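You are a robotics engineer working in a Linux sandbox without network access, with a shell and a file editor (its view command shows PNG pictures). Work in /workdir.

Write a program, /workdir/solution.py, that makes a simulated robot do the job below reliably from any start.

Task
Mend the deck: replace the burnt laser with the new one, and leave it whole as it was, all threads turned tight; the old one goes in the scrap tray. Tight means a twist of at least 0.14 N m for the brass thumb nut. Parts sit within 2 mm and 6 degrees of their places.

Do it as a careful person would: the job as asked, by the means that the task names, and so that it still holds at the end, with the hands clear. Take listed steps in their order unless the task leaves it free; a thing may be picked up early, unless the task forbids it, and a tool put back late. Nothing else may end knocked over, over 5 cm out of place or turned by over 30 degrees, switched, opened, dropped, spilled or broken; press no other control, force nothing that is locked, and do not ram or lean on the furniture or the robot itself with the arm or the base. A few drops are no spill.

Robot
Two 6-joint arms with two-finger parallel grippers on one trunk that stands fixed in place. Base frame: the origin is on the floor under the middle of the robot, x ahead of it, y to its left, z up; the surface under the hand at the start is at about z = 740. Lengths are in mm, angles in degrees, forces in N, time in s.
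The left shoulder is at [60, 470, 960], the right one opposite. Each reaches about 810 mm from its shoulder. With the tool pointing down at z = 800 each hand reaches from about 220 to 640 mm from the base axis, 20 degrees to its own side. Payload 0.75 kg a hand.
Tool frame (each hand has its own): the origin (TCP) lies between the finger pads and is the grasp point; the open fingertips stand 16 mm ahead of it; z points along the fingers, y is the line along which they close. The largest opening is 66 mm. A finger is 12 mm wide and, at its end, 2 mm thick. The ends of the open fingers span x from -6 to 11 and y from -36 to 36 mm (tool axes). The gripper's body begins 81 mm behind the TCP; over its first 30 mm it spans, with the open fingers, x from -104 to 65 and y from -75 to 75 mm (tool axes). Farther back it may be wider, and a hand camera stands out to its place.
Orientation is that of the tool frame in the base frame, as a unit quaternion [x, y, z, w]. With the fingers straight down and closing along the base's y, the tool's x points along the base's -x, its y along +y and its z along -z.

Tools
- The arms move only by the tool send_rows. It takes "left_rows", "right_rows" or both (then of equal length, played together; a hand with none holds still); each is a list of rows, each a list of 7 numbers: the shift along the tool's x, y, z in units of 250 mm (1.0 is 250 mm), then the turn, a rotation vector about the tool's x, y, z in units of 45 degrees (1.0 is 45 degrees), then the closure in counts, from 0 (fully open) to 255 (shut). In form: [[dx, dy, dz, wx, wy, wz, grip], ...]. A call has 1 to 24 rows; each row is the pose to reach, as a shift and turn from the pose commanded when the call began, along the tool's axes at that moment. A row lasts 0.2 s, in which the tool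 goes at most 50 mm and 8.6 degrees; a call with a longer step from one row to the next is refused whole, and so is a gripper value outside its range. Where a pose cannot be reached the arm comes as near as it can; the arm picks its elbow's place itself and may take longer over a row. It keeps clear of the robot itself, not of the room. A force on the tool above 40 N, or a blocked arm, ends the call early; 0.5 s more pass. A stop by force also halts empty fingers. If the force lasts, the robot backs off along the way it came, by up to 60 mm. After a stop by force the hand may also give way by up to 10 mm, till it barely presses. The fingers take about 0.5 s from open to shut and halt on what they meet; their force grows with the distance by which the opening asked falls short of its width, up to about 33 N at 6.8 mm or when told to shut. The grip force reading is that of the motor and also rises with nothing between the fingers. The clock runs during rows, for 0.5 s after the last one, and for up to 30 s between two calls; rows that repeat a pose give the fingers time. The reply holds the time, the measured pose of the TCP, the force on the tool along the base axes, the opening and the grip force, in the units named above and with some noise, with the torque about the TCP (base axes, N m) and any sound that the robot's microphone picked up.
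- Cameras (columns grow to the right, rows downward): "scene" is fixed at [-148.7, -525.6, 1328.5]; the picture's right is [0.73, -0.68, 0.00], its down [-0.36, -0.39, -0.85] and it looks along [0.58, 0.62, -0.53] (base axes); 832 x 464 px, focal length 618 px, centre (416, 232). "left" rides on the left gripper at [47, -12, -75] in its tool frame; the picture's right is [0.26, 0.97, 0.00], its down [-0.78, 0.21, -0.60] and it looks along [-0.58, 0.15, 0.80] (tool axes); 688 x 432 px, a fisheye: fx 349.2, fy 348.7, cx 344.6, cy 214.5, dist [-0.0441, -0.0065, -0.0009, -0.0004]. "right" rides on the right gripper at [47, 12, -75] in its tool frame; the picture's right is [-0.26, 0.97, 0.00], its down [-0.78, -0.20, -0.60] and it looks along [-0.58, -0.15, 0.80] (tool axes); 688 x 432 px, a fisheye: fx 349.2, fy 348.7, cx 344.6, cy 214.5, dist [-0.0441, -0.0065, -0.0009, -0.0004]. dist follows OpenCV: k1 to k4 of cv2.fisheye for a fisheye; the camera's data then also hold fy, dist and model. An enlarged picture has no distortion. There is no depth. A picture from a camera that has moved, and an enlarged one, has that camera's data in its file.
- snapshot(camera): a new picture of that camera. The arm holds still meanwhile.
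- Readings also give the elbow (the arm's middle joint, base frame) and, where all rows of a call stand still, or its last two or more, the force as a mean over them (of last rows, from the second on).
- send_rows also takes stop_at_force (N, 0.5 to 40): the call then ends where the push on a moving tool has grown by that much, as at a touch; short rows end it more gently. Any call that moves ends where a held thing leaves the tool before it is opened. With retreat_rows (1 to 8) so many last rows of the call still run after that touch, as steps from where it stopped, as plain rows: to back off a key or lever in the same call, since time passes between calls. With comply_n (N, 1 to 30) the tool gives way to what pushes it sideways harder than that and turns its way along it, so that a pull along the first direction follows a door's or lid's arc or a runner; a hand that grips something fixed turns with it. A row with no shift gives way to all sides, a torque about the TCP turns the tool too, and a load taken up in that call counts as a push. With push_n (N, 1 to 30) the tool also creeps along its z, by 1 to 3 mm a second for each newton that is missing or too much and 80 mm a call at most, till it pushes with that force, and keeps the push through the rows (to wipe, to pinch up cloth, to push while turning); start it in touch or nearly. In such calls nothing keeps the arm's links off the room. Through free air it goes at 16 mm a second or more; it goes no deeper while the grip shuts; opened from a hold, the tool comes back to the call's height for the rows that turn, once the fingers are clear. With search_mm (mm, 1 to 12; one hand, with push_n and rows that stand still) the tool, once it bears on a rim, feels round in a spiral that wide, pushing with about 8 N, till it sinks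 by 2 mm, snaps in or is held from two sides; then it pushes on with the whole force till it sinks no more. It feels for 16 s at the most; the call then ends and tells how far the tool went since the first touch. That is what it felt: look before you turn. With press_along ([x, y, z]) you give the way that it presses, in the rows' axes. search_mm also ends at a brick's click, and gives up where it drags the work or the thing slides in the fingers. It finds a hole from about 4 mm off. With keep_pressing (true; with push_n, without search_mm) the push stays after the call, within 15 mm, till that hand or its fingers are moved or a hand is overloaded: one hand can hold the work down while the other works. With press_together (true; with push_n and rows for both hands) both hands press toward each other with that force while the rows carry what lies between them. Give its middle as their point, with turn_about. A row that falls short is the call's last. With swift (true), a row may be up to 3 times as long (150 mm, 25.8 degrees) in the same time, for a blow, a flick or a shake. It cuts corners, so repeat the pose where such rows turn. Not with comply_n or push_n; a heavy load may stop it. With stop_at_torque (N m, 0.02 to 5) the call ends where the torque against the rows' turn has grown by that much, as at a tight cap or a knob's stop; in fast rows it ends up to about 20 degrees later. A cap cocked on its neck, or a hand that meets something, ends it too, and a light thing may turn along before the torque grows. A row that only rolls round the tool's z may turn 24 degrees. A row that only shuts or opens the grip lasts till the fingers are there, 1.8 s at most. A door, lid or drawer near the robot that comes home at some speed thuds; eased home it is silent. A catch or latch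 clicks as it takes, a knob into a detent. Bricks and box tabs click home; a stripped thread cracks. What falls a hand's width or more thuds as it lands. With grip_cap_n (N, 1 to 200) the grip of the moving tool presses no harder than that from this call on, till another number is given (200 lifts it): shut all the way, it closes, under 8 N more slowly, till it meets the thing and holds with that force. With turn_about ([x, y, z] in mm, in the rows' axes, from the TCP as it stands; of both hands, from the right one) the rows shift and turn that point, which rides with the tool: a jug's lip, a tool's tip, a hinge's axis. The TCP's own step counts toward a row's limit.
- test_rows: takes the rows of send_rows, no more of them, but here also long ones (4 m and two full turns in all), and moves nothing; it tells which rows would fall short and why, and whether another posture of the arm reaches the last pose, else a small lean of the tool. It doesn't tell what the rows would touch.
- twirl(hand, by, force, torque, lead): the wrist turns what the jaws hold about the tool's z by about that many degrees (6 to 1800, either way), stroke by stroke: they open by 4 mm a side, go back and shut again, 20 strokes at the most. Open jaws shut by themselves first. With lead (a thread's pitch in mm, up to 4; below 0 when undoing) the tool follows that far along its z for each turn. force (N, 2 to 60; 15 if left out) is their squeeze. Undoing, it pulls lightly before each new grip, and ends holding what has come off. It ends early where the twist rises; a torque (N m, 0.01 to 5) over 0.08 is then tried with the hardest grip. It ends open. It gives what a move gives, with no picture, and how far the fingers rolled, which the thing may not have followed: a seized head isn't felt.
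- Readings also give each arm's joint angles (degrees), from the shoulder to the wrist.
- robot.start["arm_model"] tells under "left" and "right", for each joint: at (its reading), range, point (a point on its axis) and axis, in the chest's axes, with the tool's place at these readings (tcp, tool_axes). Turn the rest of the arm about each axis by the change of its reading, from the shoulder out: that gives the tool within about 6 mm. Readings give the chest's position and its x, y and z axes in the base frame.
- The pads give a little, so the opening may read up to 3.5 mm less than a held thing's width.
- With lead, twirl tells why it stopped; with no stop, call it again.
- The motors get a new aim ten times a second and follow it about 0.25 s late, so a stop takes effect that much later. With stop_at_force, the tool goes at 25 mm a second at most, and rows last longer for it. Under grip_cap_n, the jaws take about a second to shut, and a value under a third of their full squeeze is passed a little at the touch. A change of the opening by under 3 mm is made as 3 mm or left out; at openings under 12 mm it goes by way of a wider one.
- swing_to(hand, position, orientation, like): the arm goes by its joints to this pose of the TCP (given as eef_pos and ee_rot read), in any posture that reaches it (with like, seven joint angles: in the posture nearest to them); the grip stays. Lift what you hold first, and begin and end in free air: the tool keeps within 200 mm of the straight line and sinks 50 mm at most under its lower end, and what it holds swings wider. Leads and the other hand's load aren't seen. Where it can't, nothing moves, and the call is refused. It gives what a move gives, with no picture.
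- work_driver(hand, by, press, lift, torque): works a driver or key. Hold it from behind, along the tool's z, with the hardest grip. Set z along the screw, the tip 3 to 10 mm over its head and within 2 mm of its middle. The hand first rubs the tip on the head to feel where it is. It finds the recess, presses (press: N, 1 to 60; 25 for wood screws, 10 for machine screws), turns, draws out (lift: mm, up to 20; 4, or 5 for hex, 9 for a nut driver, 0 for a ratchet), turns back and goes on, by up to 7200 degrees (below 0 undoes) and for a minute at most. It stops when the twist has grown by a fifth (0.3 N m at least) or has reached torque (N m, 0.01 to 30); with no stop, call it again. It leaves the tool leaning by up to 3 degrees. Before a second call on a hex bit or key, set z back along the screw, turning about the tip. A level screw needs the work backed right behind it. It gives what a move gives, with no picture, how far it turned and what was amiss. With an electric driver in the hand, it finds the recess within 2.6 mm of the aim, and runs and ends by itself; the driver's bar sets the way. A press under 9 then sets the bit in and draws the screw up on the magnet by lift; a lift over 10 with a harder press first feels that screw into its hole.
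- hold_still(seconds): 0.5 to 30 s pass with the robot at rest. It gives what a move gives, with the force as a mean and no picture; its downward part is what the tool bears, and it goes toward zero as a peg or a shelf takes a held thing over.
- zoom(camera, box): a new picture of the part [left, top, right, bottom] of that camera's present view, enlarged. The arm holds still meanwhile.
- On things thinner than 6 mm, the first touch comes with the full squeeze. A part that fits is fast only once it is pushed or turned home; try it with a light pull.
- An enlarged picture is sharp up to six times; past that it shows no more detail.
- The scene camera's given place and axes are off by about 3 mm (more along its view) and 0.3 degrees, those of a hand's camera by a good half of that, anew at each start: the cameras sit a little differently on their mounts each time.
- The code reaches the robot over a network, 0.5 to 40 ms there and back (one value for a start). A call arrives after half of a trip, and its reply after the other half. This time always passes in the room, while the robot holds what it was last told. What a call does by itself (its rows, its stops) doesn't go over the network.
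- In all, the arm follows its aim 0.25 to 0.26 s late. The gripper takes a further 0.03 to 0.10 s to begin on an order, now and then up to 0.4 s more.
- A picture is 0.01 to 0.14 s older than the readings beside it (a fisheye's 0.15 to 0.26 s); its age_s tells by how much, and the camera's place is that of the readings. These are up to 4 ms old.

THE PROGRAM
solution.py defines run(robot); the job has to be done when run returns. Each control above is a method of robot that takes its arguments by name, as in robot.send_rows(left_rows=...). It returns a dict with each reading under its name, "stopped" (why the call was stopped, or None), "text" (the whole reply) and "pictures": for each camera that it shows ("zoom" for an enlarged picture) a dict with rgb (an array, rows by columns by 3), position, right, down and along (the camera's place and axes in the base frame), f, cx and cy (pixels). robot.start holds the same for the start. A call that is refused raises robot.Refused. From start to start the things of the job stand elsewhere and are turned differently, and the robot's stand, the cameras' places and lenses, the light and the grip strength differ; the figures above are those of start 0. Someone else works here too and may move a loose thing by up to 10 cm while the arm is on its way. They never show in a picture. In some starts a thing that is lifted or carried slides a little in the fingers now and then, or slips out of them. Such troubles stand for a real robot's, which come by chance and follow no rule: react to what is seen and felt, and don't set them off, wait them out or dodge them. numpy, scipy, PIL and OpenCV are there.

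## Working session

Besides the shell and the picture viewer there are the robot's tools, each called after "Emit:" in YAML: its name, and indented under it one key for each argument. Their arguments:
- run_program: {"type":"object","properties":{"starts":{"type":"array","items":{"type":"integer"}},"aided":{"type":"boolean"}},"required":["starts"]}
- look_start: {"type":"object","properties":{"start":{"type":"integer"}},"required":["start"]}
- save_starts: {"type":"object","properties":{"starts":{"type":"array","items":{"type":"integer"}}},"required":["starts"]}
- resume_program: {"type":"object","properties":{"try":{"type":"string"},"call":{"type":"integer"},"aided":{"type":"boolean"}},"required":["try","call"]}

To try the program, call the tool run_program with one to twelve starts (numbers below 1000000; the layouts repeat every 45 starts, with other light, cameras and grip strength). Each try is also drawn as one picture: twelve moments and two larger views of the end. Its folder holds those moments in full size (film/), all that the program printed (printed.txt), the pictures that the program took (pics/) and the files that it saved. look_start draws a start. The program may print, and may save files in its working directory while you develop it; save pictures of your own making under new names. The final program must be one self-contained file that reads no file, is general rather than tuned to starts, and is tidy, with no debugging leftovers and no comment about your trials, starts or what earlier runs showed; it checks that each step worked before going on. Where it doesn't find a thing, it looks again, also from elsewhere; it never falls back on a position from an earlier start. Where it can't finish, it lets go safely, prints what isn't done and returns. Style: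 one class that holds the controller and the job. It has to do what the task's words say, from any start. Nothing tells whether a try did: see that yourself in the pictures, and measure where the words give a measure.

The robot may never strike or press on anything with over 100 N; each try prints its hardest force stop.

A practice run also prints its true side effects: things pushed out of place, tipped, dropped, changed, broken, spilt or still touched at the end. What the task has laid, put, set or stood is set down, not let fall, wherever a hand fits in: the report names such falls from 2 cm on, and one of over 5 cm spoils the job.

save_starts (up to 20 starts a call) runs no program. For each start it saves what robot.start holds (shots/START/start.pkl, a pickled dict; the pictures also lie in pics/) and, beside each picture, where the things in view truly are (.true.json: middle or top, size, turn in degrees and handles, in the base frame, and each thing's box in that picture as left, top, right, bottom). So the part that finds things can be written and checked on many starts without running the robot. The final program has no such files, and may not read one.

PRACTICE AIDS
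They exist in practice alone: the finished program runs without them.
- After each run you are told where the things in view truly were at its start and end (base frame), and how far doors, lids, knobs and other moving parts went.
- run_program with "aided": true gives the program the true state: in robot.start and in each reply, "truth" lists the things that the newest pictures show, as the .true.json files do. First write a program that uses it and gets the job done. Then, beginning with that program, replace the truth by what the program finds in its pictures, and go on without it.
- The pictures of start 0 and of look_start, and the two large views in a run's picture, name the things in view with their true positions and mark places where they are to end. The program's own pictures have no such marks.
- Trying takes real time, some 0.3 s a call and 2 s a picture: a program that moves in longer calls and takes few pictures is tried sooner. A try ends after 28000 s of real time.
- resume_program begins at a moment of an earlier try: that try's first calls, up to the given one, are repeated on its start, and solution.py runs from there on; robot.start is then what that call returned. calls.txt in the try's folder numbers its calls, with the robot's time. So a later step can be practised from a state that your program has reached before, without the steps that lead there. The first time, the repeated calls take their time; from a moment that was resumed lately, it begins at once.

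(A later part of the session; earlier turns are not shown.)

```bash
cd /workdir && sed -n 1,420p dev/job.py
```

```text
"""Replaces the burnt laser of a drive deck. Poses are 4 x 4 matrices; lengths are in mm, angles in degrees."""
from functools import partial
from itertools import chain
from types import SimpleNamespace

import cv2
import numpy as np
from numpy.linalg import inv, norm
from scipy.linalg import block_diag
from scipy.spatial.transform import Rotation

HANDS = ("left", "right")
SIDE = {"left": 1, "right": -1}
DOWN = np.diag([-1.0, 1.0, -1.0])
MAT = 748.0  # height of the mat's top
CELL = 3.0  # size of a cell of the mat's map
CARRY = 100.0  # height over the mat at which the TCP clears all that lies on it
REACH = 597.0  # greatest distance of the wrist from the shoulder at which the arm is worked
EASY = 565.0  # the distance up to which it works smoothly
STAND = (183.0, 858.0)  # the robot's stand, which the arms keep clear of, reaches to this x and z
ROLL = 168.0  # greatest angle of the last wrist joint
SAG = np.array([0, .8, -1, 0, 0, 0])  # how far the joints commonly hang off their readings
THREAD = 2170.0  # degrees by which a nut turns from the stud's tip to its seat
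TWIST = 0.28  # N m beyond the wrist's friction to which the nuts are tightened
TIGHT = 0.21  # N m that are taken as proof of a tight nut

# Contrasts across an edge, as weights of the picture's features (warmth, greenness, lightness).
WARM, GREEN, LIGHT, RED = (1, 0, 0), (-.3, .95, 0), (0, 0, 1), (.7, -.7, 0)
DARK, PALE, ANY = (.5, 0, -.85), (.7, 0, .7), (0, 0, 0)
NEAR, FAR = 1, -1  # edges that show where they face the camera, or face away from it
UP = np.array([0, 0, 1.0])


# ---- geometry

def turn(axis, degrees):
    return Rotation.from_rotvec(np.asarray(axis, float) * degrees, degrees=True).as_matrix()


def yaw(degrees):
    return turn((0, 0, 1), degrees)


def pitch(degrees):
    return turn((0, 1, 0), degrees)


def angle_between(a, b):
    return np.degrees(np.arctan2(norm(np.cross(a, b)), np.dot(a, b)))


def tilt(pose):
    return angle_between(pose[:3, 2], UP)


def crossing(rays):
    """The point nearest to lines that are given by two points each."""
    across = [np.eye(3) - np.outer(b - a, b - a) / norm(b - a) ** 2 for a, b in rays]
    return np.linalg.solve(sum(across), sum(matrix @ a for matrix, (a, _) in zip(across, rays)))


def frame(position=(0, 0, 0), rotation=np.eye(3)):
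    pose = np.eye(4)
    pose[:3, :3], pose[:3, 3] = rotation, position
    return pose


def apply(pose, points):
    return np.asarray(points, float) @ pose[:3, :3].T + pose[:3, 3]


def rotvec(rotation):
    return Rotation.from_matrix(rotation).as_rotvec(degrees=True)


def heading(pose):
    return np.degrees(np.arctan2(-pose[0, 1], pose[1, 1]))


def flat(pose):
    """The pose laid level on the mat."""
    return frame((*pose[:2, 3], MAT), yaw(heading(pose)))


def blend(a, b, share):
    return frame(a[:3, 3] + share * (b[:3, 3] - a[:3, 3]), a[:3, :3] @ turn(rotvec(a[:3, :3].T @ b[:3, :3]), share))


def raised(pose, height):
    return frame((0, 0, height)) @ pose


def over(pose, height):
    return raised(pose, MAT + height - pose[2, 3])


def grid(reach, step):
    xs, ys = (np.arange(-(r // step), r // step + 1) * step for r in np.broadcast_to(reach, 2))
    return np.stack(np.meshgrid(xs, ys, [0], indexing="ij"), -1)[:, :, 0]


def corners(half, top, bottom=0.0):
    return np.array([(x * half[0], y * half[1], z) for x in (-1, 1) for y in (-1, 1) for z in (bottom, top)], float)


# ---- edge models: a row holds a place, its tangent, its outward normal, its contrast and the normals of two faces;
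# it shows where just one of these faces the camera

def line(a, b, outward, contrast, step, facing=0, faces=(UP, 0 * UP)):
    a, b = np.array(a, float), np.array(b, float)
    count = max(2, int(norm(b - a) / step))
    points = a + (b - a) * ((np.arange(count) + .5) / count)[:, None]
    front = facing * np.array(outward) if facing else faces[0]
    return np.hstack([points, np.tile(np.r_[(b - a) / norm(b - a), outward, contrast, front, faces[1]], (count, 1))])


def box(x0, x1, y0, y1, z, contrast, step, cut=0.0, facing=0):
    return np.vstack([line((x0, y0 + cut, z), (x0, y1 - cut, z), (-1, 0, 0), contrast, step, facing),
                      line((x1, y0 + cut, z), (x1, y1 - cut, z), (1, 0, 0), contrast, step, facing),
                      line((x0 + cut, y0, z), (x1 - cut, y0, z), (0, -1, 0), contrast, step, facing),
                      line((x0 + cut, y1, z), (x1 - cut, y1, z), (0, 1, 0), contrast, step, facing)])


def ring(x, y, z, radius, contrast, count=24, facing=0, face=UP):
    angle = np.arange(count) * 2 * np.pi / count
    outward = np.c_[np.cos(angle), np.sin(angle), 0 * angle]
    tangent, one = np.cross(UP, outward), np.ones((count, 1))
    front = facing * outward if facing else one * face
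    return np.hstack([outward * radius + [x, y, z], tangent, outward, one * contrast, front, one * 0 * UP])


def prism(outline, axis, contrast):
    """The silhouette, from any side, of an outline drawn out along an axis round which it runs anticlockwise."""
    outline, end = np.array(outline, float), np.array(axis) / norm(axis)
    sides = np.cross(np.roll(outline, -1, 0) - outline, end)
    sides /= norm(sides, axis=1, keepdims=True)
    edges = []
    for a, b, side, before in zip(outline, np.roll(outline, -1, 0), sides, np.roll(sides, 1, 0)):
        for first, last, other in ((a, b, -end), (a + axis, b + axis, end), (a, a + axis, before)):
            edges.append(line(first, last, (side + other) / norm(side + other), contrast, 1.3, faces=(side, other)))
    return np.vstack(edges)


def cuboid(x, y, z, contrast):
    return prism([(x, y, 0), (-x, y, 0), (-x, -y, 0), (x, -y, 0)], (0, 0, z), contrast)


def less(contrast):
    return tuple(-c for c in contrast)


def finger_edges(opening):
    edges = []
    for side in (-1, 1):
        y = side * (opening / 2 - .14)
        near, far, outer = np.array([[8.47, y, 14.67], [-1.28, y, 14.67], [8.47, y + side * 2.41, 14.67]])
        back, flank = np.array([-.35, side * .1, -1]), np.array([.2, side * .43, -1])
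        lines = ((near, far, (0, -side, 0), DARK, .6), (far + back, far + 16 * back, (0, -side, 0), DARK, .8),
                 (outer + flank, outer + 12 * flank, (1, 0, 1), DARK, .6))
        edges += [line(*arguments, faces=(-UP, 0 * UP)) for arguments in lines]
    return np.vstack(edges)


def laser_edges(stripes, step):
    edges = [box(11, 15.5, -17, 17, 17, stripes, step, .5), box(-15.5, -11, -17, 17, 17, stripes, step, .5),
             box(-7, 7, -18, -4, 17, WARM, step, .5), box(-10, 10, 1, 17, 17, less(LIGHT), step, .5)]
    lens = ring(0, 9, 17.3, 4.5, (-.9, 0, .4), int(max(8, 24 / step)))
    return np.vstack(edges + [lens] * (stripes == GREEN))


def clip_edges(step):
    spans = ((-27, -19, 0, NEAR), (-14, 14, 10.7, NEAR), (19, 27, 0, NEAR), (-27, 27, 13, FAR))
    sides = [line((x0, y, z), (x1, y, z), (0, np.sign(y), 0), WARM, step, facing)
             for y in (-7, 7) for x0, x1, z, facing in spans]
    ends = [line((x, -5.5, z), (x, 5.5, z), (np.sign(x), 0, 0), WARM, step / 3, facing)
            for x in (-29, 29) for z, facing in ((0, NEAR), (13, FAR))]
    return np.vstack(sides + ends)


def bridge_edges(step):
    return np.vstack([box(-10, 10, -44, -4, 11, WARM, step), ring(0, 32, 16.5, 7, less(LIGHT), int(36 / step)),
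                      box(-17, 17, -82, 82, 11, PALE, 2 * step, 2, FAR)])


def tray_edges(step):
    return np.vstack([box(-40, 40, -50, 50, z, RED, step, 7, facing) for z, facing in ((0, NEAR), (22, FAR))])


def walls(x, y, top):
    """A rim as blocks, each given by its middle, its half width and length and its height."""
    return [block for side in (-1, 1) for block in ((x * side, 0, 1.5, y, top), (0, y * side, x, 1.5, top))]


def part(name, edges, rough, step, half, top, doubt, **details):
    """A thing of the job, in its own frame: the origin lies in the middle of its underside.

    edges and rough: its fine and coarse models from above; step: the pace of a search for it; doubt: how far a fit
    may shift and turn it; body: its model from all sides; hues: the range of its colour; grip: the TCP's place on
    it; side: the turn of the tool that grips it; seat: its place in the deck; entry: the height at which it enters
    there; turned: how far a nut is screwed on.
    """
    usual = dict(hues=None, side=90, entry=7, round=False, blocks=[(0, 0, *half, top)], turned=THREAD, seated=True)
    return SimpleNamespace(name=name, edges=edges, rough=rough, step=step, half=half, top=top, doubt=doubt,
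                           pose=None, near=None, **{**usual, **details})


def nut(name, y):
    edges = np.vstack([ring(0, 0, 13.4, 10.4, PALE, 72, FAR), ring(0, 0, 14, 2.85, ANY, 30),
                       ring(0, 0, 14, 9.8, ANY, 48, NEAR), ring(0, 0, 13.4, 10.4, ANY, 48, NEAR)])
    body = np.vstack([prism(ring(0, 0, 6.2, 10.5, ANY, 20)[:, :3], (0, 0, 7.4), WARM),
                      prism(ring(0, 0, 0, 6.4, ANY, 12)[:, :3], (0, 0, 4), WARM),
                      ring(0, 0, 0, 2.85, less(LIGHT), face=-UP), ring(0, 0, 14, 2.85, less(LIGHT))])
    return part(name, edges, ring(0, 0, 13.4, 10.4, WARM), 1.5, (11, 11), 14, (3, 3, 3, .5, .5, .01), body=body,
                hues=(0, 60), grip=(1, 0, 20), side=-90 * np.sign(y), seat=(0, y, 53), entry=9, round=True)


def laser(name, stripes):
    body = np.vstack([cuboid(16, 19, 17, ANY), laser_edges(stripes, 1.3)])
    return part(name, laser_edges(stripes, 1), laser_edges(stripes, 4), 1.8, (16, 19), 17, (4, 4, 4, 5, 5, 5),
                body=body, grip=(2.5, 1, 25.5), seat=(0, -26, 20))


def clip():
    profile = ((-29, 0), (-17, 0), (-17, 10.7), (17, 10.7), (17, 0), (29, 0), (29, 13), (-29, 13))
    holes = [ring(x, 0, 0, 2.5, less(LIGHT), 16, face=-UP) for x in (-23.5, 23.5)]
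    body = np.vstack([prism([(x, 7, z) for x, z in profile], (0, -14, 0), WARM), *holes])
    return part("clip", clip_edges(1), clip_edges(4), 2, (29, 7), 13, (3, 3, 3, 1.5, 1.5, 4), body=body,
                hues=(-24, 2), grip=(2.5, 0, 19), seat=(0, -36, 27))


def bridge():
    body = np.vstack([cuboid(17, 82, 11, ANY)[::2], bridge_edges(1.3)])
    return part("bridge", bridge_edges(1.5), bridge_edges(4), 2.5, (17, 82), 16.5, (4, 4, 4, 3, 3, 3), body=body,
                blocks=[(0, 0, 17, 82, 11), (0, 32, 12, 12, 16.5)], grip=(2.5, 2, 18), seat=(0, 0, 42), entry=12)


def tray():
    return part("scrap tray", tray_edges(2), tray_edges(6), 4, (40, 50), 22, (8, 8, 2, .3, .3, 8),
                blocks=walls(39, 49, 22), seated=False)


def middle(thing, pose):
    return apply(pose, (0, 0, thing.top / 2))


def breadth(thing, grasp):
    """How wide a part is between the fingers; grasp: the tool's pose in the part's frame."""
    return 2 * thing.half[int(abs(grasp[1, 1]) > abs(grasp[0, 1]))]


def sideways(thing):
    """The directions in which a part has faces to be gripped by or to lie on."""
    return [yaw(angle)[:, 0] for angle in range(0, 360, 30 if thing.round else 90)]


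def tumbles(thing, step):
    """All the ways in which a part may lie, as turns about its middle."""
    turns = []
    for lean in range(0, 181, 20) if max(thing.half) < 50 else (0, 12, 24):
        count = 1 if thing.round else int(1 + 14 * np.sin(np.radians(lean)))
        turns += [spin @ frame(rotation=pitch(lean) @ yaw(360 * way / count)) @ frame((0, 0, -thing.top / 2))
                  for way in range(count) for spin in spins(thing.body, 180, step)]
    return np.array(turns)


def laid(thing, rotation, down):
    """The pose on the level of a part that is tipped from this rotation till its own direction down points down."""
    tip = Rotation.align_vectors([-UP], [rotation @ down])[0].as_matrix()
    pose = frame(rotation=tip @ rotation)
    return frame((*-middle(thing, pose)[:2], -apply(pose, thing.body[:, :3])[:, 2].min())) @ pose


def makeshifts(thing, place):
    """Tool poses that grip a part however it lies, each with what it costs in depth of grip and slope of the jaws."""
    for closing in (place[:3, :3] @ side for side in sideways(thing)):
        slope = abs(90 - angle_between(closing, UP))
        if slope < 35:
            across = np.cross(UP, closing) / norm(np.cross(UP, closing))
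            for lean in (-20, -10, 0, 10, 20, 32):
                rotation = np.c_[across, closing, np.cross(across, closing)] @ pitch(lean)
                for depth in (5, 2, -1):
                    pose = frame(apply(place, (0, 0, 9.5)), rotation) @ frame((-3, 0, depth - 15))
                    if breadth(thing, inv(place) @ pose) < 60:
                        yield .5 * slope + 2 * (5 - depth), pose


def clearance(points, obstacles):
    """How far points keep from blocks, which are given by the inverses of their poses and their half sizes."""
    inverses, halves = obstacles
    local = points @ inverses[:, :3, :3].transpose(0, 2, 1) + inverses[:, None, :3, 3]
    return (np.abs(local) - halves[:, None]).max(2).min()


def fingers(opening):
    """Points on both fingers, in the tool's frame."""
    return np.array([(x, side * (opening / 2 + y), 15 - back) for back in (0, 5, 11, 19, 29, 41, 55) for side in (-1, 1)
                     for x in (-1.3 - .35 * back, 3.6, 8.5 + .2 * back) for y in (0, 2.4 + .43 * back)])


DECK_HALF = (73, 86)
FEET = [(56 * a, 72 * b) for a in (-1, 1) for b in (-1, 1)]
OUTLINE = np.vstack([box(-73, 73, -86, 86, 22, WARM, 8)] + [ring(x, y, 19, 8, less(WARM), 6) for x, y in FEET])
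CHASSIS = np.vstack([box(-73, 73, -86, 86, 22, PALE, 3), box(-71, 71, -84, 84, 22, less(LIGHT), 3)]
                    + [ring(x, y, 21.2, 4, PALE) for x, y in FEET])
DECK = np.vstack([CHASSIS, box(-39, 39, -50, -2, 27, LIGHT, 1.5, 2, FAR)])
DECK_BLOCKS = [*walls(72, 85, 22), (0, 0, 73, 86, 17), (0, -26, 39, 24, 20), (-50, -6, 4, 54, 26), (0, 32, 13, 13, 33),
               *[block for side in (-1, 1) for block in ((28 * side, -26, 11, 24, 27), (24 * side, -36, 3, 3, 34),
                                                         (0, 70 * side, 7, 7, 42), (0, 70 * side, 3, 3, 62))]]
HOUSING = np.array([(x, y, -81) for x in np.linspace(-104, 65, 6) for y in np.linspace(-75, 75, 6)])
BULK = np.vstack([fingers(44), corners((20, 75), -81, -81), (60, 0, -81), (-104, 0, -100)])
BENCH = frame((450, -20, MAT))
CELLS = apply(BENCH, grid((258, 480), CELL))


# ---- pictures

def shown(model, pose):
    """The edges of a model that show to a camera; pose: of the model in the camera's frame."""
    towards = inv(pose)[:3, 3] - model[:, :3]
    return model[((towards * model[:, 12:15]).sum(1) > 0) != ((towards * model[:, 15:]).sum(1) > 0)]


def features(rgb, blur):
    red, green, blue = cv2.split(cv2.GaussianBlur(rgb.astype(np.float32), (0, 0), blur))
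    level = (red + green + blue) / 3 + 25
    return cv2.merge([(red - blue) / level, (1.4 * green - .7 * (red + blue)) / level, .8 * np.log(level)])


def sample(image, pixels):
    rows = pixels.reshape(-1, pixels.shape[-2], 2).astype(np.float32)
    parts = [cv2.remap(image, rows[k:k + 30000], None, cv2.INTER_LINEAR, borderMode=cv2.BORDER_REPLICATE)
             for k in range(0, len(rows), 30000)]
    return np.concatenate(parts).reshape(pixels.shape[:-1] + image.shape[2:])


def prepare(picture, pose=None):
    if pose is None:
        pose = frame(picture["position"], np.array([picture["right"], picture["down"], picture["along"]]).T)
    hidden = np.pad(np.zeros(np.array(picture["rgb"].shape[:2]) - 6, np.uint8), 3, constant_values=1)
    return dict(picture, pose=pose, smooth=features(picture["rgb"], .8), hidden=hidden)


def project(view, points):
    centre = np.array([view["cx"] - .5, view["cy"] - .5], points.dtype)
    return points[..., :2] / np.maximum(points[..., 2:], 1) * float(view["f"]) + centre


def without(view, hulls):
    """The view with these convex bodies, given in the base frame, masked out."""
    hidden = view["hidden"].copy()
    for hull in hulls:
        pixels = project(view, apply(inv(view["pose"]), hull))
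        cv2.fillConvexPoly(hidden, cv2.convexHull(np.clip(pixels, -3e4, 3e4).astype(np.int32)), 1)
    return dict(view, hidden=hidden)


def warmth(view, points):
    """The warmth of colour at these points of the base frame, and whether they show."""
    local = apply(inv(view["pose"]), points)
    pixels = project(view, local)
    return sample(view["smooth"], pixels)[..., 0], (sample(view["hidden"], pixels) == 0) & (local[..., 2] > 20)


def match_edges(view, model, pose, spread):
    """For each edge point, the picture's best edge within about spread pixels across it."""
    points = apply(pose, model[:, :3])
    pixels = project(view, points)
    along = project(view, points + .1 * model[:, 3:6] @ pose[:3, :3].T) - pixels
    outward = project(view, points + .1 * model[:, 6:9] @ pose[:3, :3].T) - pixels
    normal = np.c_[-along[:, 1], along[:, 0]] / (norm(along, axis=1, keepdims=True) + 1e-9)
    normal *= np.sign((outward * normal).sum(1))[:, None]
    seen = (points[:, 2] > 20) & (sample(view["hidden"], pixels) == 0)
    reach = int(2.5 * spread + 3)
    steps = np.arange(-reach, reach + 1.0)
    profile = sample(view["smooth"], pixels[:, None] + steps[:, None] * normal[:, None])
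    fall, contrast = (profile[:, :-2] - profile[:, 2:]) / 2, model[:, None, 9:12]
    fall = np.where(contrast.any(2), (fall * contrast).sum(2), .7 * norm(fall, axis=2))
    before, peak, after = fall[:, :-2], fall[:, 1:-1], fall[:, 2:]
    strength = np.where((peak >= before) & (peak > after) & (peak > .012), peak, 0)
    shift = steps[2:-2] + np.clip(.5 * (before - after) / np.minimum(before - 2 * peak + after, -1e-6), -.5, .5)
    quality = strength / (strength + .04) * np.exp(-.5 * (shift / spread) ** 2)
    best = np.arange(len(model)), quality.argmax(1)
    return points, normal, shift[best], quality[best] * seen, seen


def fit(view, model, guess, slack, doubt):
    """Refines a model's pose in the base frame and scores it.

    slack: how many pixels it may be off; doubt: the spread of its shift and turn, in its own axes.
    """
    pose = inv(view["pose"]) @ guess
    centre, model = model[:, :3].mean(0), shown(model, pose)
    stiffness = np.diag(1 / np.r_[doubt[:3], np.radians(doubt[3:])] ** 2)
    total = np.zeros(6)
    for spread in [*np.geomspace(slack, 1.2, 2 + int(2.5 * np.log(slack))), 1.2]:
        points, normal, shift, quality, _ = match_edges(view, model, pose, spread)
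        depth = np.maximum(points[:, 2:], 1)
        pull = np.c_[normal, -(normal * points[:, :2]).sum(1, keepdims=True) / depth] * view["f"] / depth @ pose[:3, :3]
        slope = np.hstack([pull, np.cross(model[:, :3] - centre, pull)])
        change = np.zeros(6)
        for _ in range(3):
            weight = quality / (1 + ((shift - slope @ change) / (.5 * spread)) ** 2) / 8
            change = np.linalg.solve(slope.T @ (slope * weight[:, None]) + stiffness,
                                     slope.T @ (weight * shift) - stiffness @ total)
        total += change
        rotation = Rotation.from_rotvec(change[3:]).as_matrix()
        pose = pose @ frame(change[:3] + centre - rotation @ centre, rotation)
    *_, quality, seen = match_edges(view, model, pose, 1.5)
    return view["pose"] @ pose, quality.sum() / max(seen.sum(), .3 * len(model))


def spins(model, swing, step):
    """Turns about the vertical by up to swing, each of which moves a model's rim by step."""
    pace = np.degrees(step / norm(model[:, :2], axis=1).max())
    return [frame(rotation=yaw(angle)) for angle in np.arange(-(swing // pace), swing // pace + 1) * pace]


def rate(view, model, guess, shifts, turns, step):
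    """For each turn (rows) and shift of guess: how much of a model's edges the picture bears out, and how much shows."""
    pose = inv(view["pose"]) @ guess
```

```bash
cd /workdir && sed -n 420,800p dev/job.py
```

```text
    pose = inv(view["pose"]) @ guess
    scale = view["f"] / np.median(norm(apply(pose, shifts), axis=1))
    image = cv2.GaussianBlur(view["smooth"], (0, 0), max(.3, .33 * step * scale))
    clear = (1 - view["hidden"]).astype(np.float32)
    moved = (shifts @ pose[:3, :3].T).astype(np.float32)[:, None]
    support, length = [], []
    for turned in turns:
        central = pose @ frame(shifts.mean(0)) @ turned
        edges, ray = shown(model, central), inv(central)[:3, 3] / norm(central[:3, 3])
        sides = [apply(pose @ turned, edges[:, :3] + side * edges[:, 6:9]) for side in (-.8 * step, .8 * step)]
        inner, outer = (project(view, moved + points.astype(np.float32)) for points in sides)
        fall, weights = sample(image, inner) - sample(image, outer), edges[:, 9:12].astype(np.float32)
        contrast, free = np.einsum("sek,ek->se", fall, weights), ~weights.any(1)
        contrast[:, free] = .6 * np.sqrt(np.einsum("sek,sek->se", fall[:, free], fall[:, free]))
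        seen = sample(clear, inner) * sample(clear, outer) * np.sqrt(1.001 - (edges[:, 3:6] @ ray) ** 2)
        support.append((np.clip(contrast / .3, -1, 1) * seen).sum(1))
        length.append(seen.sum(1))
    return np.array(support), np.array(length)


def search(view, model, guess, shifts, turns, step, count=4):
    """The likeliest poses of a model among these shifts and turns of guess."""
    shifts, turns = shifts.reshape(-1, 3), np.array(turns)
    support, length = rate(view, model, guess, shifts, turns, step)
    scores, found, rim = support / (length + .25 * length.max() + 1), [], norm(model[:, :2], axis=1).max()
    for _ in range(count):
        t, s = np.unravel_index(scores.argmax(), scores.shape)
        if scores[t, s] > 0:
            found.append(guess @ frame(shifts[s]) @ turns[t])
        alike = rim * norm((turns - turns[t])[:, :3, :3], axis=(1, 2)) < 3.5 * step
        scores[np.ix_(alike, norm(shifts - shifts[s], axis=1) < 2.5 * step)] = 0
    return found


def tinted(view, thing):
    """The view with only the part's own colour left warm."""
    if thing.hues is None:
        return view
    warm, green, light = cv2.split(view["smooth"])
    hue = np.degrees(np.arctan2(green, warm))
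    own = np.clip(np.minimum(hue - thing.hues[0], thing.hues[1] - hue) / 6 + .5, 0, 1)
    return dict(view, smooth=cv2.merge([np.where(warm > 0, np.minimum(warm, .45) * own, np.maximum(warm, -.3)), green, light]))


def suspects(view, thing, points):
    """The places among these where a part, however it lies, is most likely to be."""
    tiles, turns, best = points[:, :2] // 70 @ [100, 1], tumbles(thing, 4.5), []
    for tile in np.unique(tiles):
        support, length = rate(view, thing.body[::4], frame(), points[tiles == tile], turns, 3.5)
        best += zip((support - .3 * length).max(0), points[tiles == tile])
    found = []
    for _, point in sorted(best, key=lambda entry: -entry[0]):
        if len(found) < 3 and all(norm(point - other) > 30 for other in found):
            found.append(point)
    return found


def recognise(views, thing, point, random):
    """The pose near a point that best explains a part's outline in several views, and how well it does so."""
    turns = tumbles(thing, 4)
    for step, reach, stride, spread in ((3.5, 32, 4, 9), (2.2, 9, 2, 6), (1.5, 5, 1, 3), (1, 4, 1, 0)):
        shifts = grid(reach, step).reshape(-1, 3)
        rates = [rate(view, thing.body[::stride], frame(point), shifts, turns, step) for view in views]
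        merits = [support - .25 * length for support, length in rates]
        order = np.argsort(-sum(merit.max(1) for merit in merits))
        picks = [(order[0], merit[order[0]].argmax()) for merit in merits]
        point = crossing([(view["pose"][:3, 3], point + shifts[pick[1]]) for view, pick in zip(views, picks)])
        best, jitter = turns[order[0]], Rotation.from_rotvec(random.normal(0, spread, (10, 3)), degrees=True).as_matrix()
        turns = np.array([frame(rotation=nudge) @ one for one in turns[order[:30]] for nudge in (np.eye(3), *jitter)])
    support, length = np.sum([(support[pick], length[pick]) for (support, length), pick in zip(rates, picks)], 0)
    pose = frame(point) @ best
    if thing.round:
        pose = pose @ frame(rotation=yaw(np.degrees(np.arctan2(pose[2, 1], pose[2, 0]))))
    return pose, support / (length + 20)


def best_fit(view, model, guesses, step, doubt):
    """The best of the fits from these guesses, each off by up to about step, with its score."""
    fits = [fit(view, model, guess, max(3.0, .7 * step * view["f"] / norm((guess - view["pose"])[:3, 3])), doubt)
            for guess in guesses]
    return max(fits, key=lambda result: result[1], default=(None, 0.0))


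# ---- the mat's map

def cover(cells, outline, value):
    """Sets the cells within the convex hull of these points."""
    index = (outline[:, 1::-1] - CELLS[0, 0, 1::-1]) / CELL
    cv2.fillConvexPoly(cells, cv2.convexHull(np.round(index).astype(np.int32)), value)


def footprint(thing, rotation):
    """The cells that a part and the open fingers round it cover, as a kernel."""
    local = grid(max(thing.half) + 20, CELL) @ rotation
    x, y = np.abs(local[..., 0]), np.abs(local[..., 1])
    return ((x <= thing.half[0]) & (y <= thing.half[1]) | (x <= thing.half[0] + 12) & (y <= 9)).astype(np.uint8)


class Repair:
    """The arms' controller and the job. A step that goes wrong raises RuntimeError and is taken up again."""

    def __init__(self, robot):
        self.robot, self.state, self.rested = robot, robot.start, True
        self.shoulder = {hand: np.array([60, 470 * SIDE[hand], 960.0]) for hand in HANDS}
        self.mount = {hand: self.camera_mount(hand) for hand in HANDS}
        self.mount_score = {hand: 0.0 for hand in HANDS}
        self.aim = {hand: None for hand in HANDS}
        self.grip = {hand: 0.0 for hand in HANDS}
        self.slack = {hand: np.array([[-.05, .3, -.1, -.25, -.35, -.2], [.15, 2.7, .7, .25, .3, .2]]) for hand in HANDS}
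        # The joints' true angles less their readings: at the last sighting of the deck, and on the whole.
        self.offset = {hand: SAG.copy() for hand in HANDS}
        self.bias = np.array([SAG, SAG])
        self.doubt = np.diag(np.r_[6, 6, .5, [1.5, 1.5, 2, 3, 3, 2.5] * 2] ** 2)
        self.sighted, self.parked = set(), set()
        self.held = {hand: None for hand in HANDS}
        self.hold = {hand: None for hand in HANDS}
        self.deck, self.home, self.lost_deck = None, None, False
        self.bare = np.zeros(CELLS.shape[:2], np.uint8)
        self.blue, self.leaflet = None, None
        self.nuts = [nut("right nut", -70), nut("left nut", 70)]
        self.bridge, self.clip, self.tray = bridge(), clip(), tray()
        self.burnt, self.new = laser("burnt laser", RED), laser("new laser", GREEN)
        self.new.seated = False
        self.random, self.setbacks = np.random.default_rng(0), 0
        self.things = [*self.nuts, self.bridge, self.clip, self.burnt, self.new, self.tray]

    # ---- kinematics

    @staticmethod
    def camera_mount(hand):
        side = SIDE[hand]
        axes = [[.2577 * side, .9662, 0], [-.7755, .2068 * side, -.5965], [-.5768, .1526 * side, .8025]]
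        return frame((47.1, -12.5 * side, -75.9), Rotation.from_matrix(np.transpose(axes)).as_matrix())

    def forward(self, hand, q):
        rotation = yaw(q[0])
        point = self.shoulder[hand] + rotation @ pitch(q[1]) @ [60, 0, 300]
        rotation = rotation @ pitch(q[1] + q[2])
        point = point + 300 * rotation[:, 2]
        rotation = rotation @ yaw(q[3]) @ pitch(q[4]) @ yaw(q[5])
        return frame(point + 199.7 * rotation[:, 2], rotation)

    def wrist(self, hand, pose):
        return pose[:3, 3] - 199.7 * pose[:3, 2] - self.shoulder[hand]

    def inverse(self, hand, pose):
        upper, fore, crank = np.hypot(300, 60), 300.0, np.arctan2(60, 300)
        x, y, z = self.wrist(hand, pose)
        bend = np.arccos(np.clip((x * x + y * y + z * z - upper ** 2 - fore ** 2) / (2 * upper * fore), -1, 1))
        lift = np.arctan2(np.hypot(x, y), z) - np.arctan2(fore * np.sin(bend), upper + fore * np.cos(bend))
        q = np.degrees([np.arctan2(y, x), lift - crank, bend + crank])
        rest = (yaw(q[0]) @ pitch(q[1] + q[2])).T @ pose[:3, :3]
        return np.r_[q, np.degrees([np.arctan2(rest[1, 2], rest[0, 2]), np.arccos(rest[2, 2]),
                                    np.arctan2(rest[2, 1], -rest[2, 0])])]

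    def reading(self, hand):
        return frame(self.state[hand + "_eef_pos"], Rotation.from_quat(self.state[hand + "_ee_rot"]).as_matrix())

    def joints(self, hand):
        return self.inverse(hand, self.reading(hand))

    def tool(self, hand):
        """Where the tool truly is."""
        return self.forward(hand, self.joints(hand) + self.offset[hand])

    def width(self, hand):
        return self.state[hand + "_gripper_width"]

    def play(self, hand, q):
        """How far each joint rests from its aim after turning up (first row) and down (second row)."""
        play = self.slack[hand].copy()
        play[:, 1] += (norm(self.wrist(hand, self.forward(hand, q))[:2]) - 500) * np.array([.0015, .0042])
        return play

    def jacobian(self, hand, q, point):
        pose = self.forward(hand, q)
        moved = [self.forward(hand, q + nudge) for nudge in np.eye(6) * .01]
        return np.transpose([np.r_[apply(m, point) - apply(pose, point), rotvec(m[:3, :3] @ pose[:3, :3].T)]
                             for m in moved]) / .01

    def miss(self, hand, goal, point=(0, 0, 10)):
        tool = self.tool(hand)
        return np.r_[apply(goal, point) - apply(tool, point), rotvec(goal[:3, :3] @ tool[:3, :3].T)]

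    def radius(self, hand, points):
        return norm(points[..., :2] - self.shoulder[hand][:2], axis=-1)

    def nearest(self, pose):
        return min(HANDS, key=lambda hand: self.radius(hand, pose[:3, 3]))

    def leaflet_gap(self, points):
        """How far these points keep from the leaflet, which leans back from behind the mat."""
        return np.min(self.leaflet + .5 * (points[:, 2] - MAT) - points[:, 0])

    def feasible(self, hand, pose):
        q = self.inverse(hand, pose)
        bulk = apply(self.forward(hand, q - self.offset[hand]), BULK)[:, ::2]
        return (norm(self.wrist(hand, pose)) < REACH and 15 < q[4] < 120 and abs(q[5]) < ROLL - 3
                and self.leaflet_gap(apply(pose, HOUSING)) > 3 and (bulk > STAND).any(1).all())

    def leaned(self, hand, pose, easy=REACH):
        """The pose tipped as far as it must be to be feasible, best about the line of closing; and a cost."""
        x, y = (pose[:2, 3] - self.shoulder[hand][:2]) / self.radius(hand, pose[:3, 3])
        choices = [(None, np.inf)]
        for weight, axis in ((1, pose[:3, 1]), (3, (y, -x, 0)), (4, (0, 1, 0))):
            for lean in range(-24, 25, 2):
                tipped = frame(apply(pose, (0, 0, 10)), turn(axis, lean) @ pose[:3, :3]) @ frame((0, 0, -10 - abs(lean) / 12))
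                if self.feasible(hand, tipped):
                    choices.append((tipped, weight * abs(lean) + .7 * max(norm(self.wrist(hand, tipped)) - easy, 0)))
        return min(choices, key=lambda choice: choice[1])

    # ---- motion

    def call(self, name, **arguments):
        self.state = getattr(self.robot, name)(**arguments)
        self.rested = name == "hold_still"
        if self.state["stopped"]:
            self.aim = dict.fromkeys(HANDS)
        for hand, thing in self.held.items():
            if thing is not None and self.width(hand) < 2 * min(thing.half) - 6:
                self.misplace(thing)
                raise RuntimeError(f"the {thing.name} slipped from the {hand} hand")
        if self.state["stopped"] and "stop_at_torque" not in arguments:
            raise RuntimeError(self.state["stopped"])

    def rest(self):
        if not self.rested:
            self.call("hold_still", seconds=.5)

    def aimed(self, hand):
        """The joints' present aim; where a stop has left it unknown, it is set anew to where the arm is."""
        if self.aim[hand] is None:
            q = self.joints(hand)
            q -= self.play(hand, q).mean(0)
            q[2] = max(q[2], 17)
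            pose = self.forward(hand, q)
            self.call("swing_to", hand=hand, position=pose[:3, 3].tolist(), like=self.state[hand + "_joint angles"],
                      orientation=Rotation.from_matrix(pose[:3, :3]).as_quat().tolist())
            self.aim[hand] = q
        return self.aim[hand]

    def rows(self, hand, steps, aim, opening=None, **options):
        """Plays steps of shift and turn that lead to this aim, then sets the jaws."""
        rows = [[*np.divide(step[:3], 250), *np.divide(step[3:], 45), self.grip[hand]] for step in steps]
        if opening is not None:
            self.grip[hand] = 255 * float(np.clip(1 - opening / 66, 0, 1))
            rows.append((rows[-1][:6] if rows else [0] * 6) + [self.grip[hand]])
        self.aim[hand] = None
        self.parked.discard(hand)
        self.call("send_rows", **{hand + "_rows": np.array(rows).tolist()}, **options)
        if "out of reach" in self.state["text"]:
            self.call("send_rows", **{hand + "_rows": [[0, 0, -.04, 0, 0, 0, self.grip[hand]]]})
            raise RuntimeError(f"the {hand} arm fell short of its goal")
        if not self.state["stopped"]:
            self.aim[hand] = aim

    def between(self, hand, first, last):
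        """Aims that lead from first to last by steps short enough for a row."""
        for count in range(int(abs(last - first).max() / 20) + 1, 200):
            aims = np.linspace(first, last, count + 1)
            poses = [self.forward(hand, q) for q in aims]
            steps = [inv(a) @ b for a, b in zip(poses, poses[1:])]
            if all(norm(step[:3, 3]) < 44 and norm(rotvec(step[:3, :3])) < 8 for step in steps):
                break
        return list(aims[1:])

    def send(self, hand, aims, opening=None):
        """Takes the joints through these aims."""
        path = [self.aimed(hand)]
        for q in aims:
            path += self.between(hand, path[-1], np.r_[q[:2], max(q[2], 15), q[3:]])
        for first in range(1, len(path), 23):
            origin, batch = inv(self.forward(hand, path[first - 1])), path[first:first + 23]
            steps = [origin @ self.forward(hand, q) for q in batch]
            self.rows(hand, [np.r_[step[:3, 3], rotvec(step[:3, :3])] for step in steps], batch[-1],
                      opening if first + 23 >= len(path) else None)

    def roll(self, hand, angle, pace=23.9, **options):
        """Turns the last wrist joint alone to this angle."""
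        aim = self.aimed(hand)
        change = angle - aim[5]
        count = min(int(abs(change) / pace) + 1, 24)
        steps = [(0, 0, 0, 0, 0, change * k / count) for k in range(1, count + 1)]
        self.rows(hand, steps, np.r_[aim[:5], angle], **options)

    def lead(self, hand, wanted, change, least):
        """The aim that brings each joint to its wanted angle despite its friction."""
        low, high = self.play(hand, wanted)
        idle = np.clip(wanted - self.aimed(hand), low + .3 * (high - low), high - .3 * (high - low))
        return wanted - np.where(change > least, low, np.where(change < -least, high, idle))

    def glide(self, hand, goal, step=25.0, ease=False):
        """Moves in a straight line; ease takes the strain off the shoulder at the end, lest it creep on."""
        self.aimed(hand)
        first, last = self.joints(hand), self.inverse(hand, goal) - self.offset[hand]
        last[5] = np.clip(last[5], -ROLL - 3, ROLL + 3)
        start, end = (self.forward(hand, np.r_[q[:5], 0]) for q in (first, last))
        count = int(max(norm(end[:3, 3] - start[:3, 3]) / step, norm((last - first)[3:]) / 7.5)) + 1
        aims, before = [], first
        for share in np.arange(1, count + 1) / count:
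            q = self.inverse(hand, blend(start, end, share))
            q[5] = first[5] + share * (last[5] - first[5])
            aims.append(self.lead(hand, q, q - before, .15 / count))
            before = q
        if ease:
            aims += [aims[-1], np.r_[aims[-1][0], last[1] - self.play(hand, last)[:, 1].mean(), aims[-1][2:]]]
        self.send(hand, aims)

    def settle(self, hand, goal, across, height, angle, point=(0, 0, 10), tries=8):
        """Corrects the pose to these tolerances, sparing the joints that move in jerks, and learns their play."""
        scale = 1 / np.array([across, across, height, angle, angle, angle])
        extra = np.zeros(6)
        for _ in range(tries):
            miss = self.miss(hand, goal, point) * scale
            if max(norm(miss[:2]), abs(miss[2]), norm(miss[3:])) <= 1:
                break
            q = self.joints(hand)
            slope = self.jacobian(hand, q + self.offset[hand], point) * scale[:, None]
            choices = []
            for pattern in range(16):
                free = np.array([1, 1] + [pattern >> k & 1 for k in range(4)], bool)
                change, used = np.zeros(6), slope[:, free]
                change[free] = np.linalg.solve(used.T @ used + .02 * np.eye(free.sum()), used.T @ miss)
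                jerks = np.where(free, np.maximum(.38 - np.abs(change), .12), 0) * [0, 0, 1, 1, 1, 1]
                choices.append((norm(miss - slope @ change) ** 2 + norm(slope * jerks) ** 2, change))
            change = min(choices, key=lambda choice: choice[0])[1]
            moving = np.abs(change) > [.02, .04, .01, .01, .01, .01]
            way = np.sign(change) * moving
            extra = np.where(extra * way > 0, extra, 0)
            aim = self.lead(hand, q + change * moving, way, .5) + extra - way * [0, .12, 0, 0, 0, 0]
            self.send(hand, [aim])
            moved = self.joints(hand) - q
            stuck = moving & (moved * way < .4 * np.abs(change))
            extra = np.where(stuck, extra + way * [.06, .2, .12, .12, .12, .1], 0)
            for j in np.flatnonzero(moving & ~stuck & (np.abs(moved) > .08)):
                edge = int(way[j] < 0), j
                self.slack[hand][edge] += (.4 if j < 2 else .15) * (q[j] + moved[j] - aim[j] - self.play(hand, q)[edge])
        self.trace("settle", _, self.miss(hand, goal, point))

    def jaws(self, hand, opening, press=None):
        """Sets the jaws with the arm at ease, or with the shoulder aimed press degrees lower than it can hold."""
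        q = self.joints(hand)
        aim = self.lead(hand, q, np.zeros(6), 1)
        if press is not None:
            aim[1] = q[1] - self.play(hand, q)[0, 1] + press
        self.send(hand, [aim], opening)

    def rise(self, hand, height=CARRY):
        tool = self.tool(hand)
        if tool[2, 3] < MAT + height - 8:
            self.glide(hand, over(tool, height), 15)

    def park(self, hand):
        if hand not in self.parked:
            self.rise(hand)
            self.glide(hand, frame((330, 400 * SIDE[hand], MAT + 240), DOWN), 40)
            self.parked.add(hand)

    def travel(self, hand, goal, height=CARRY):
        """Takes the hand over the goal, clear of the other hand, of the leaflet and of all that lies on the mat."""
        self.park(HANDS[1 - HANDS.index(hand)])
        if self.leaflet is not None:
            ends = np.array([over(pose, height)[:3, 3] for pose in (goal, self.tool(hand))])
            height += min(max(0, -2 * self.leaflet_gap(ends + [135, 0, 81])), 70)
        self.rise(hand, min(height, CARRY + 70))
        self.glide(hand, over(goal, height), 35)

    def vantage(self, hand, pose, height):
        """A pose within reach from which the hand's camera looks down on a place."""
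        away = pose[:2, 3] - self.shoulder[hand][:2]
        limit = np.sqrt((REACH - 25) ** 2 - (height - 12) ** 2)
        x, y = self.shoulder[hand][:2] + away * min(1, limit / norm(away))
        return frame((max(x, STAND[0] + 35), y, MAT + height), yaw(np.degrees(np.arctan2(away[1], away[0]))) @ DOWN)

    # ---- seeing

    def zoom(self, hand, points=None, margin=10):
        """An enlarged picture of these points of the base frame, or the widest one; the fingers are masked."""
        self.rest()
        tool, low, high = self.tool(hand), np.array([100, 0]), np.array([590, 432])
        if points is not None:
```

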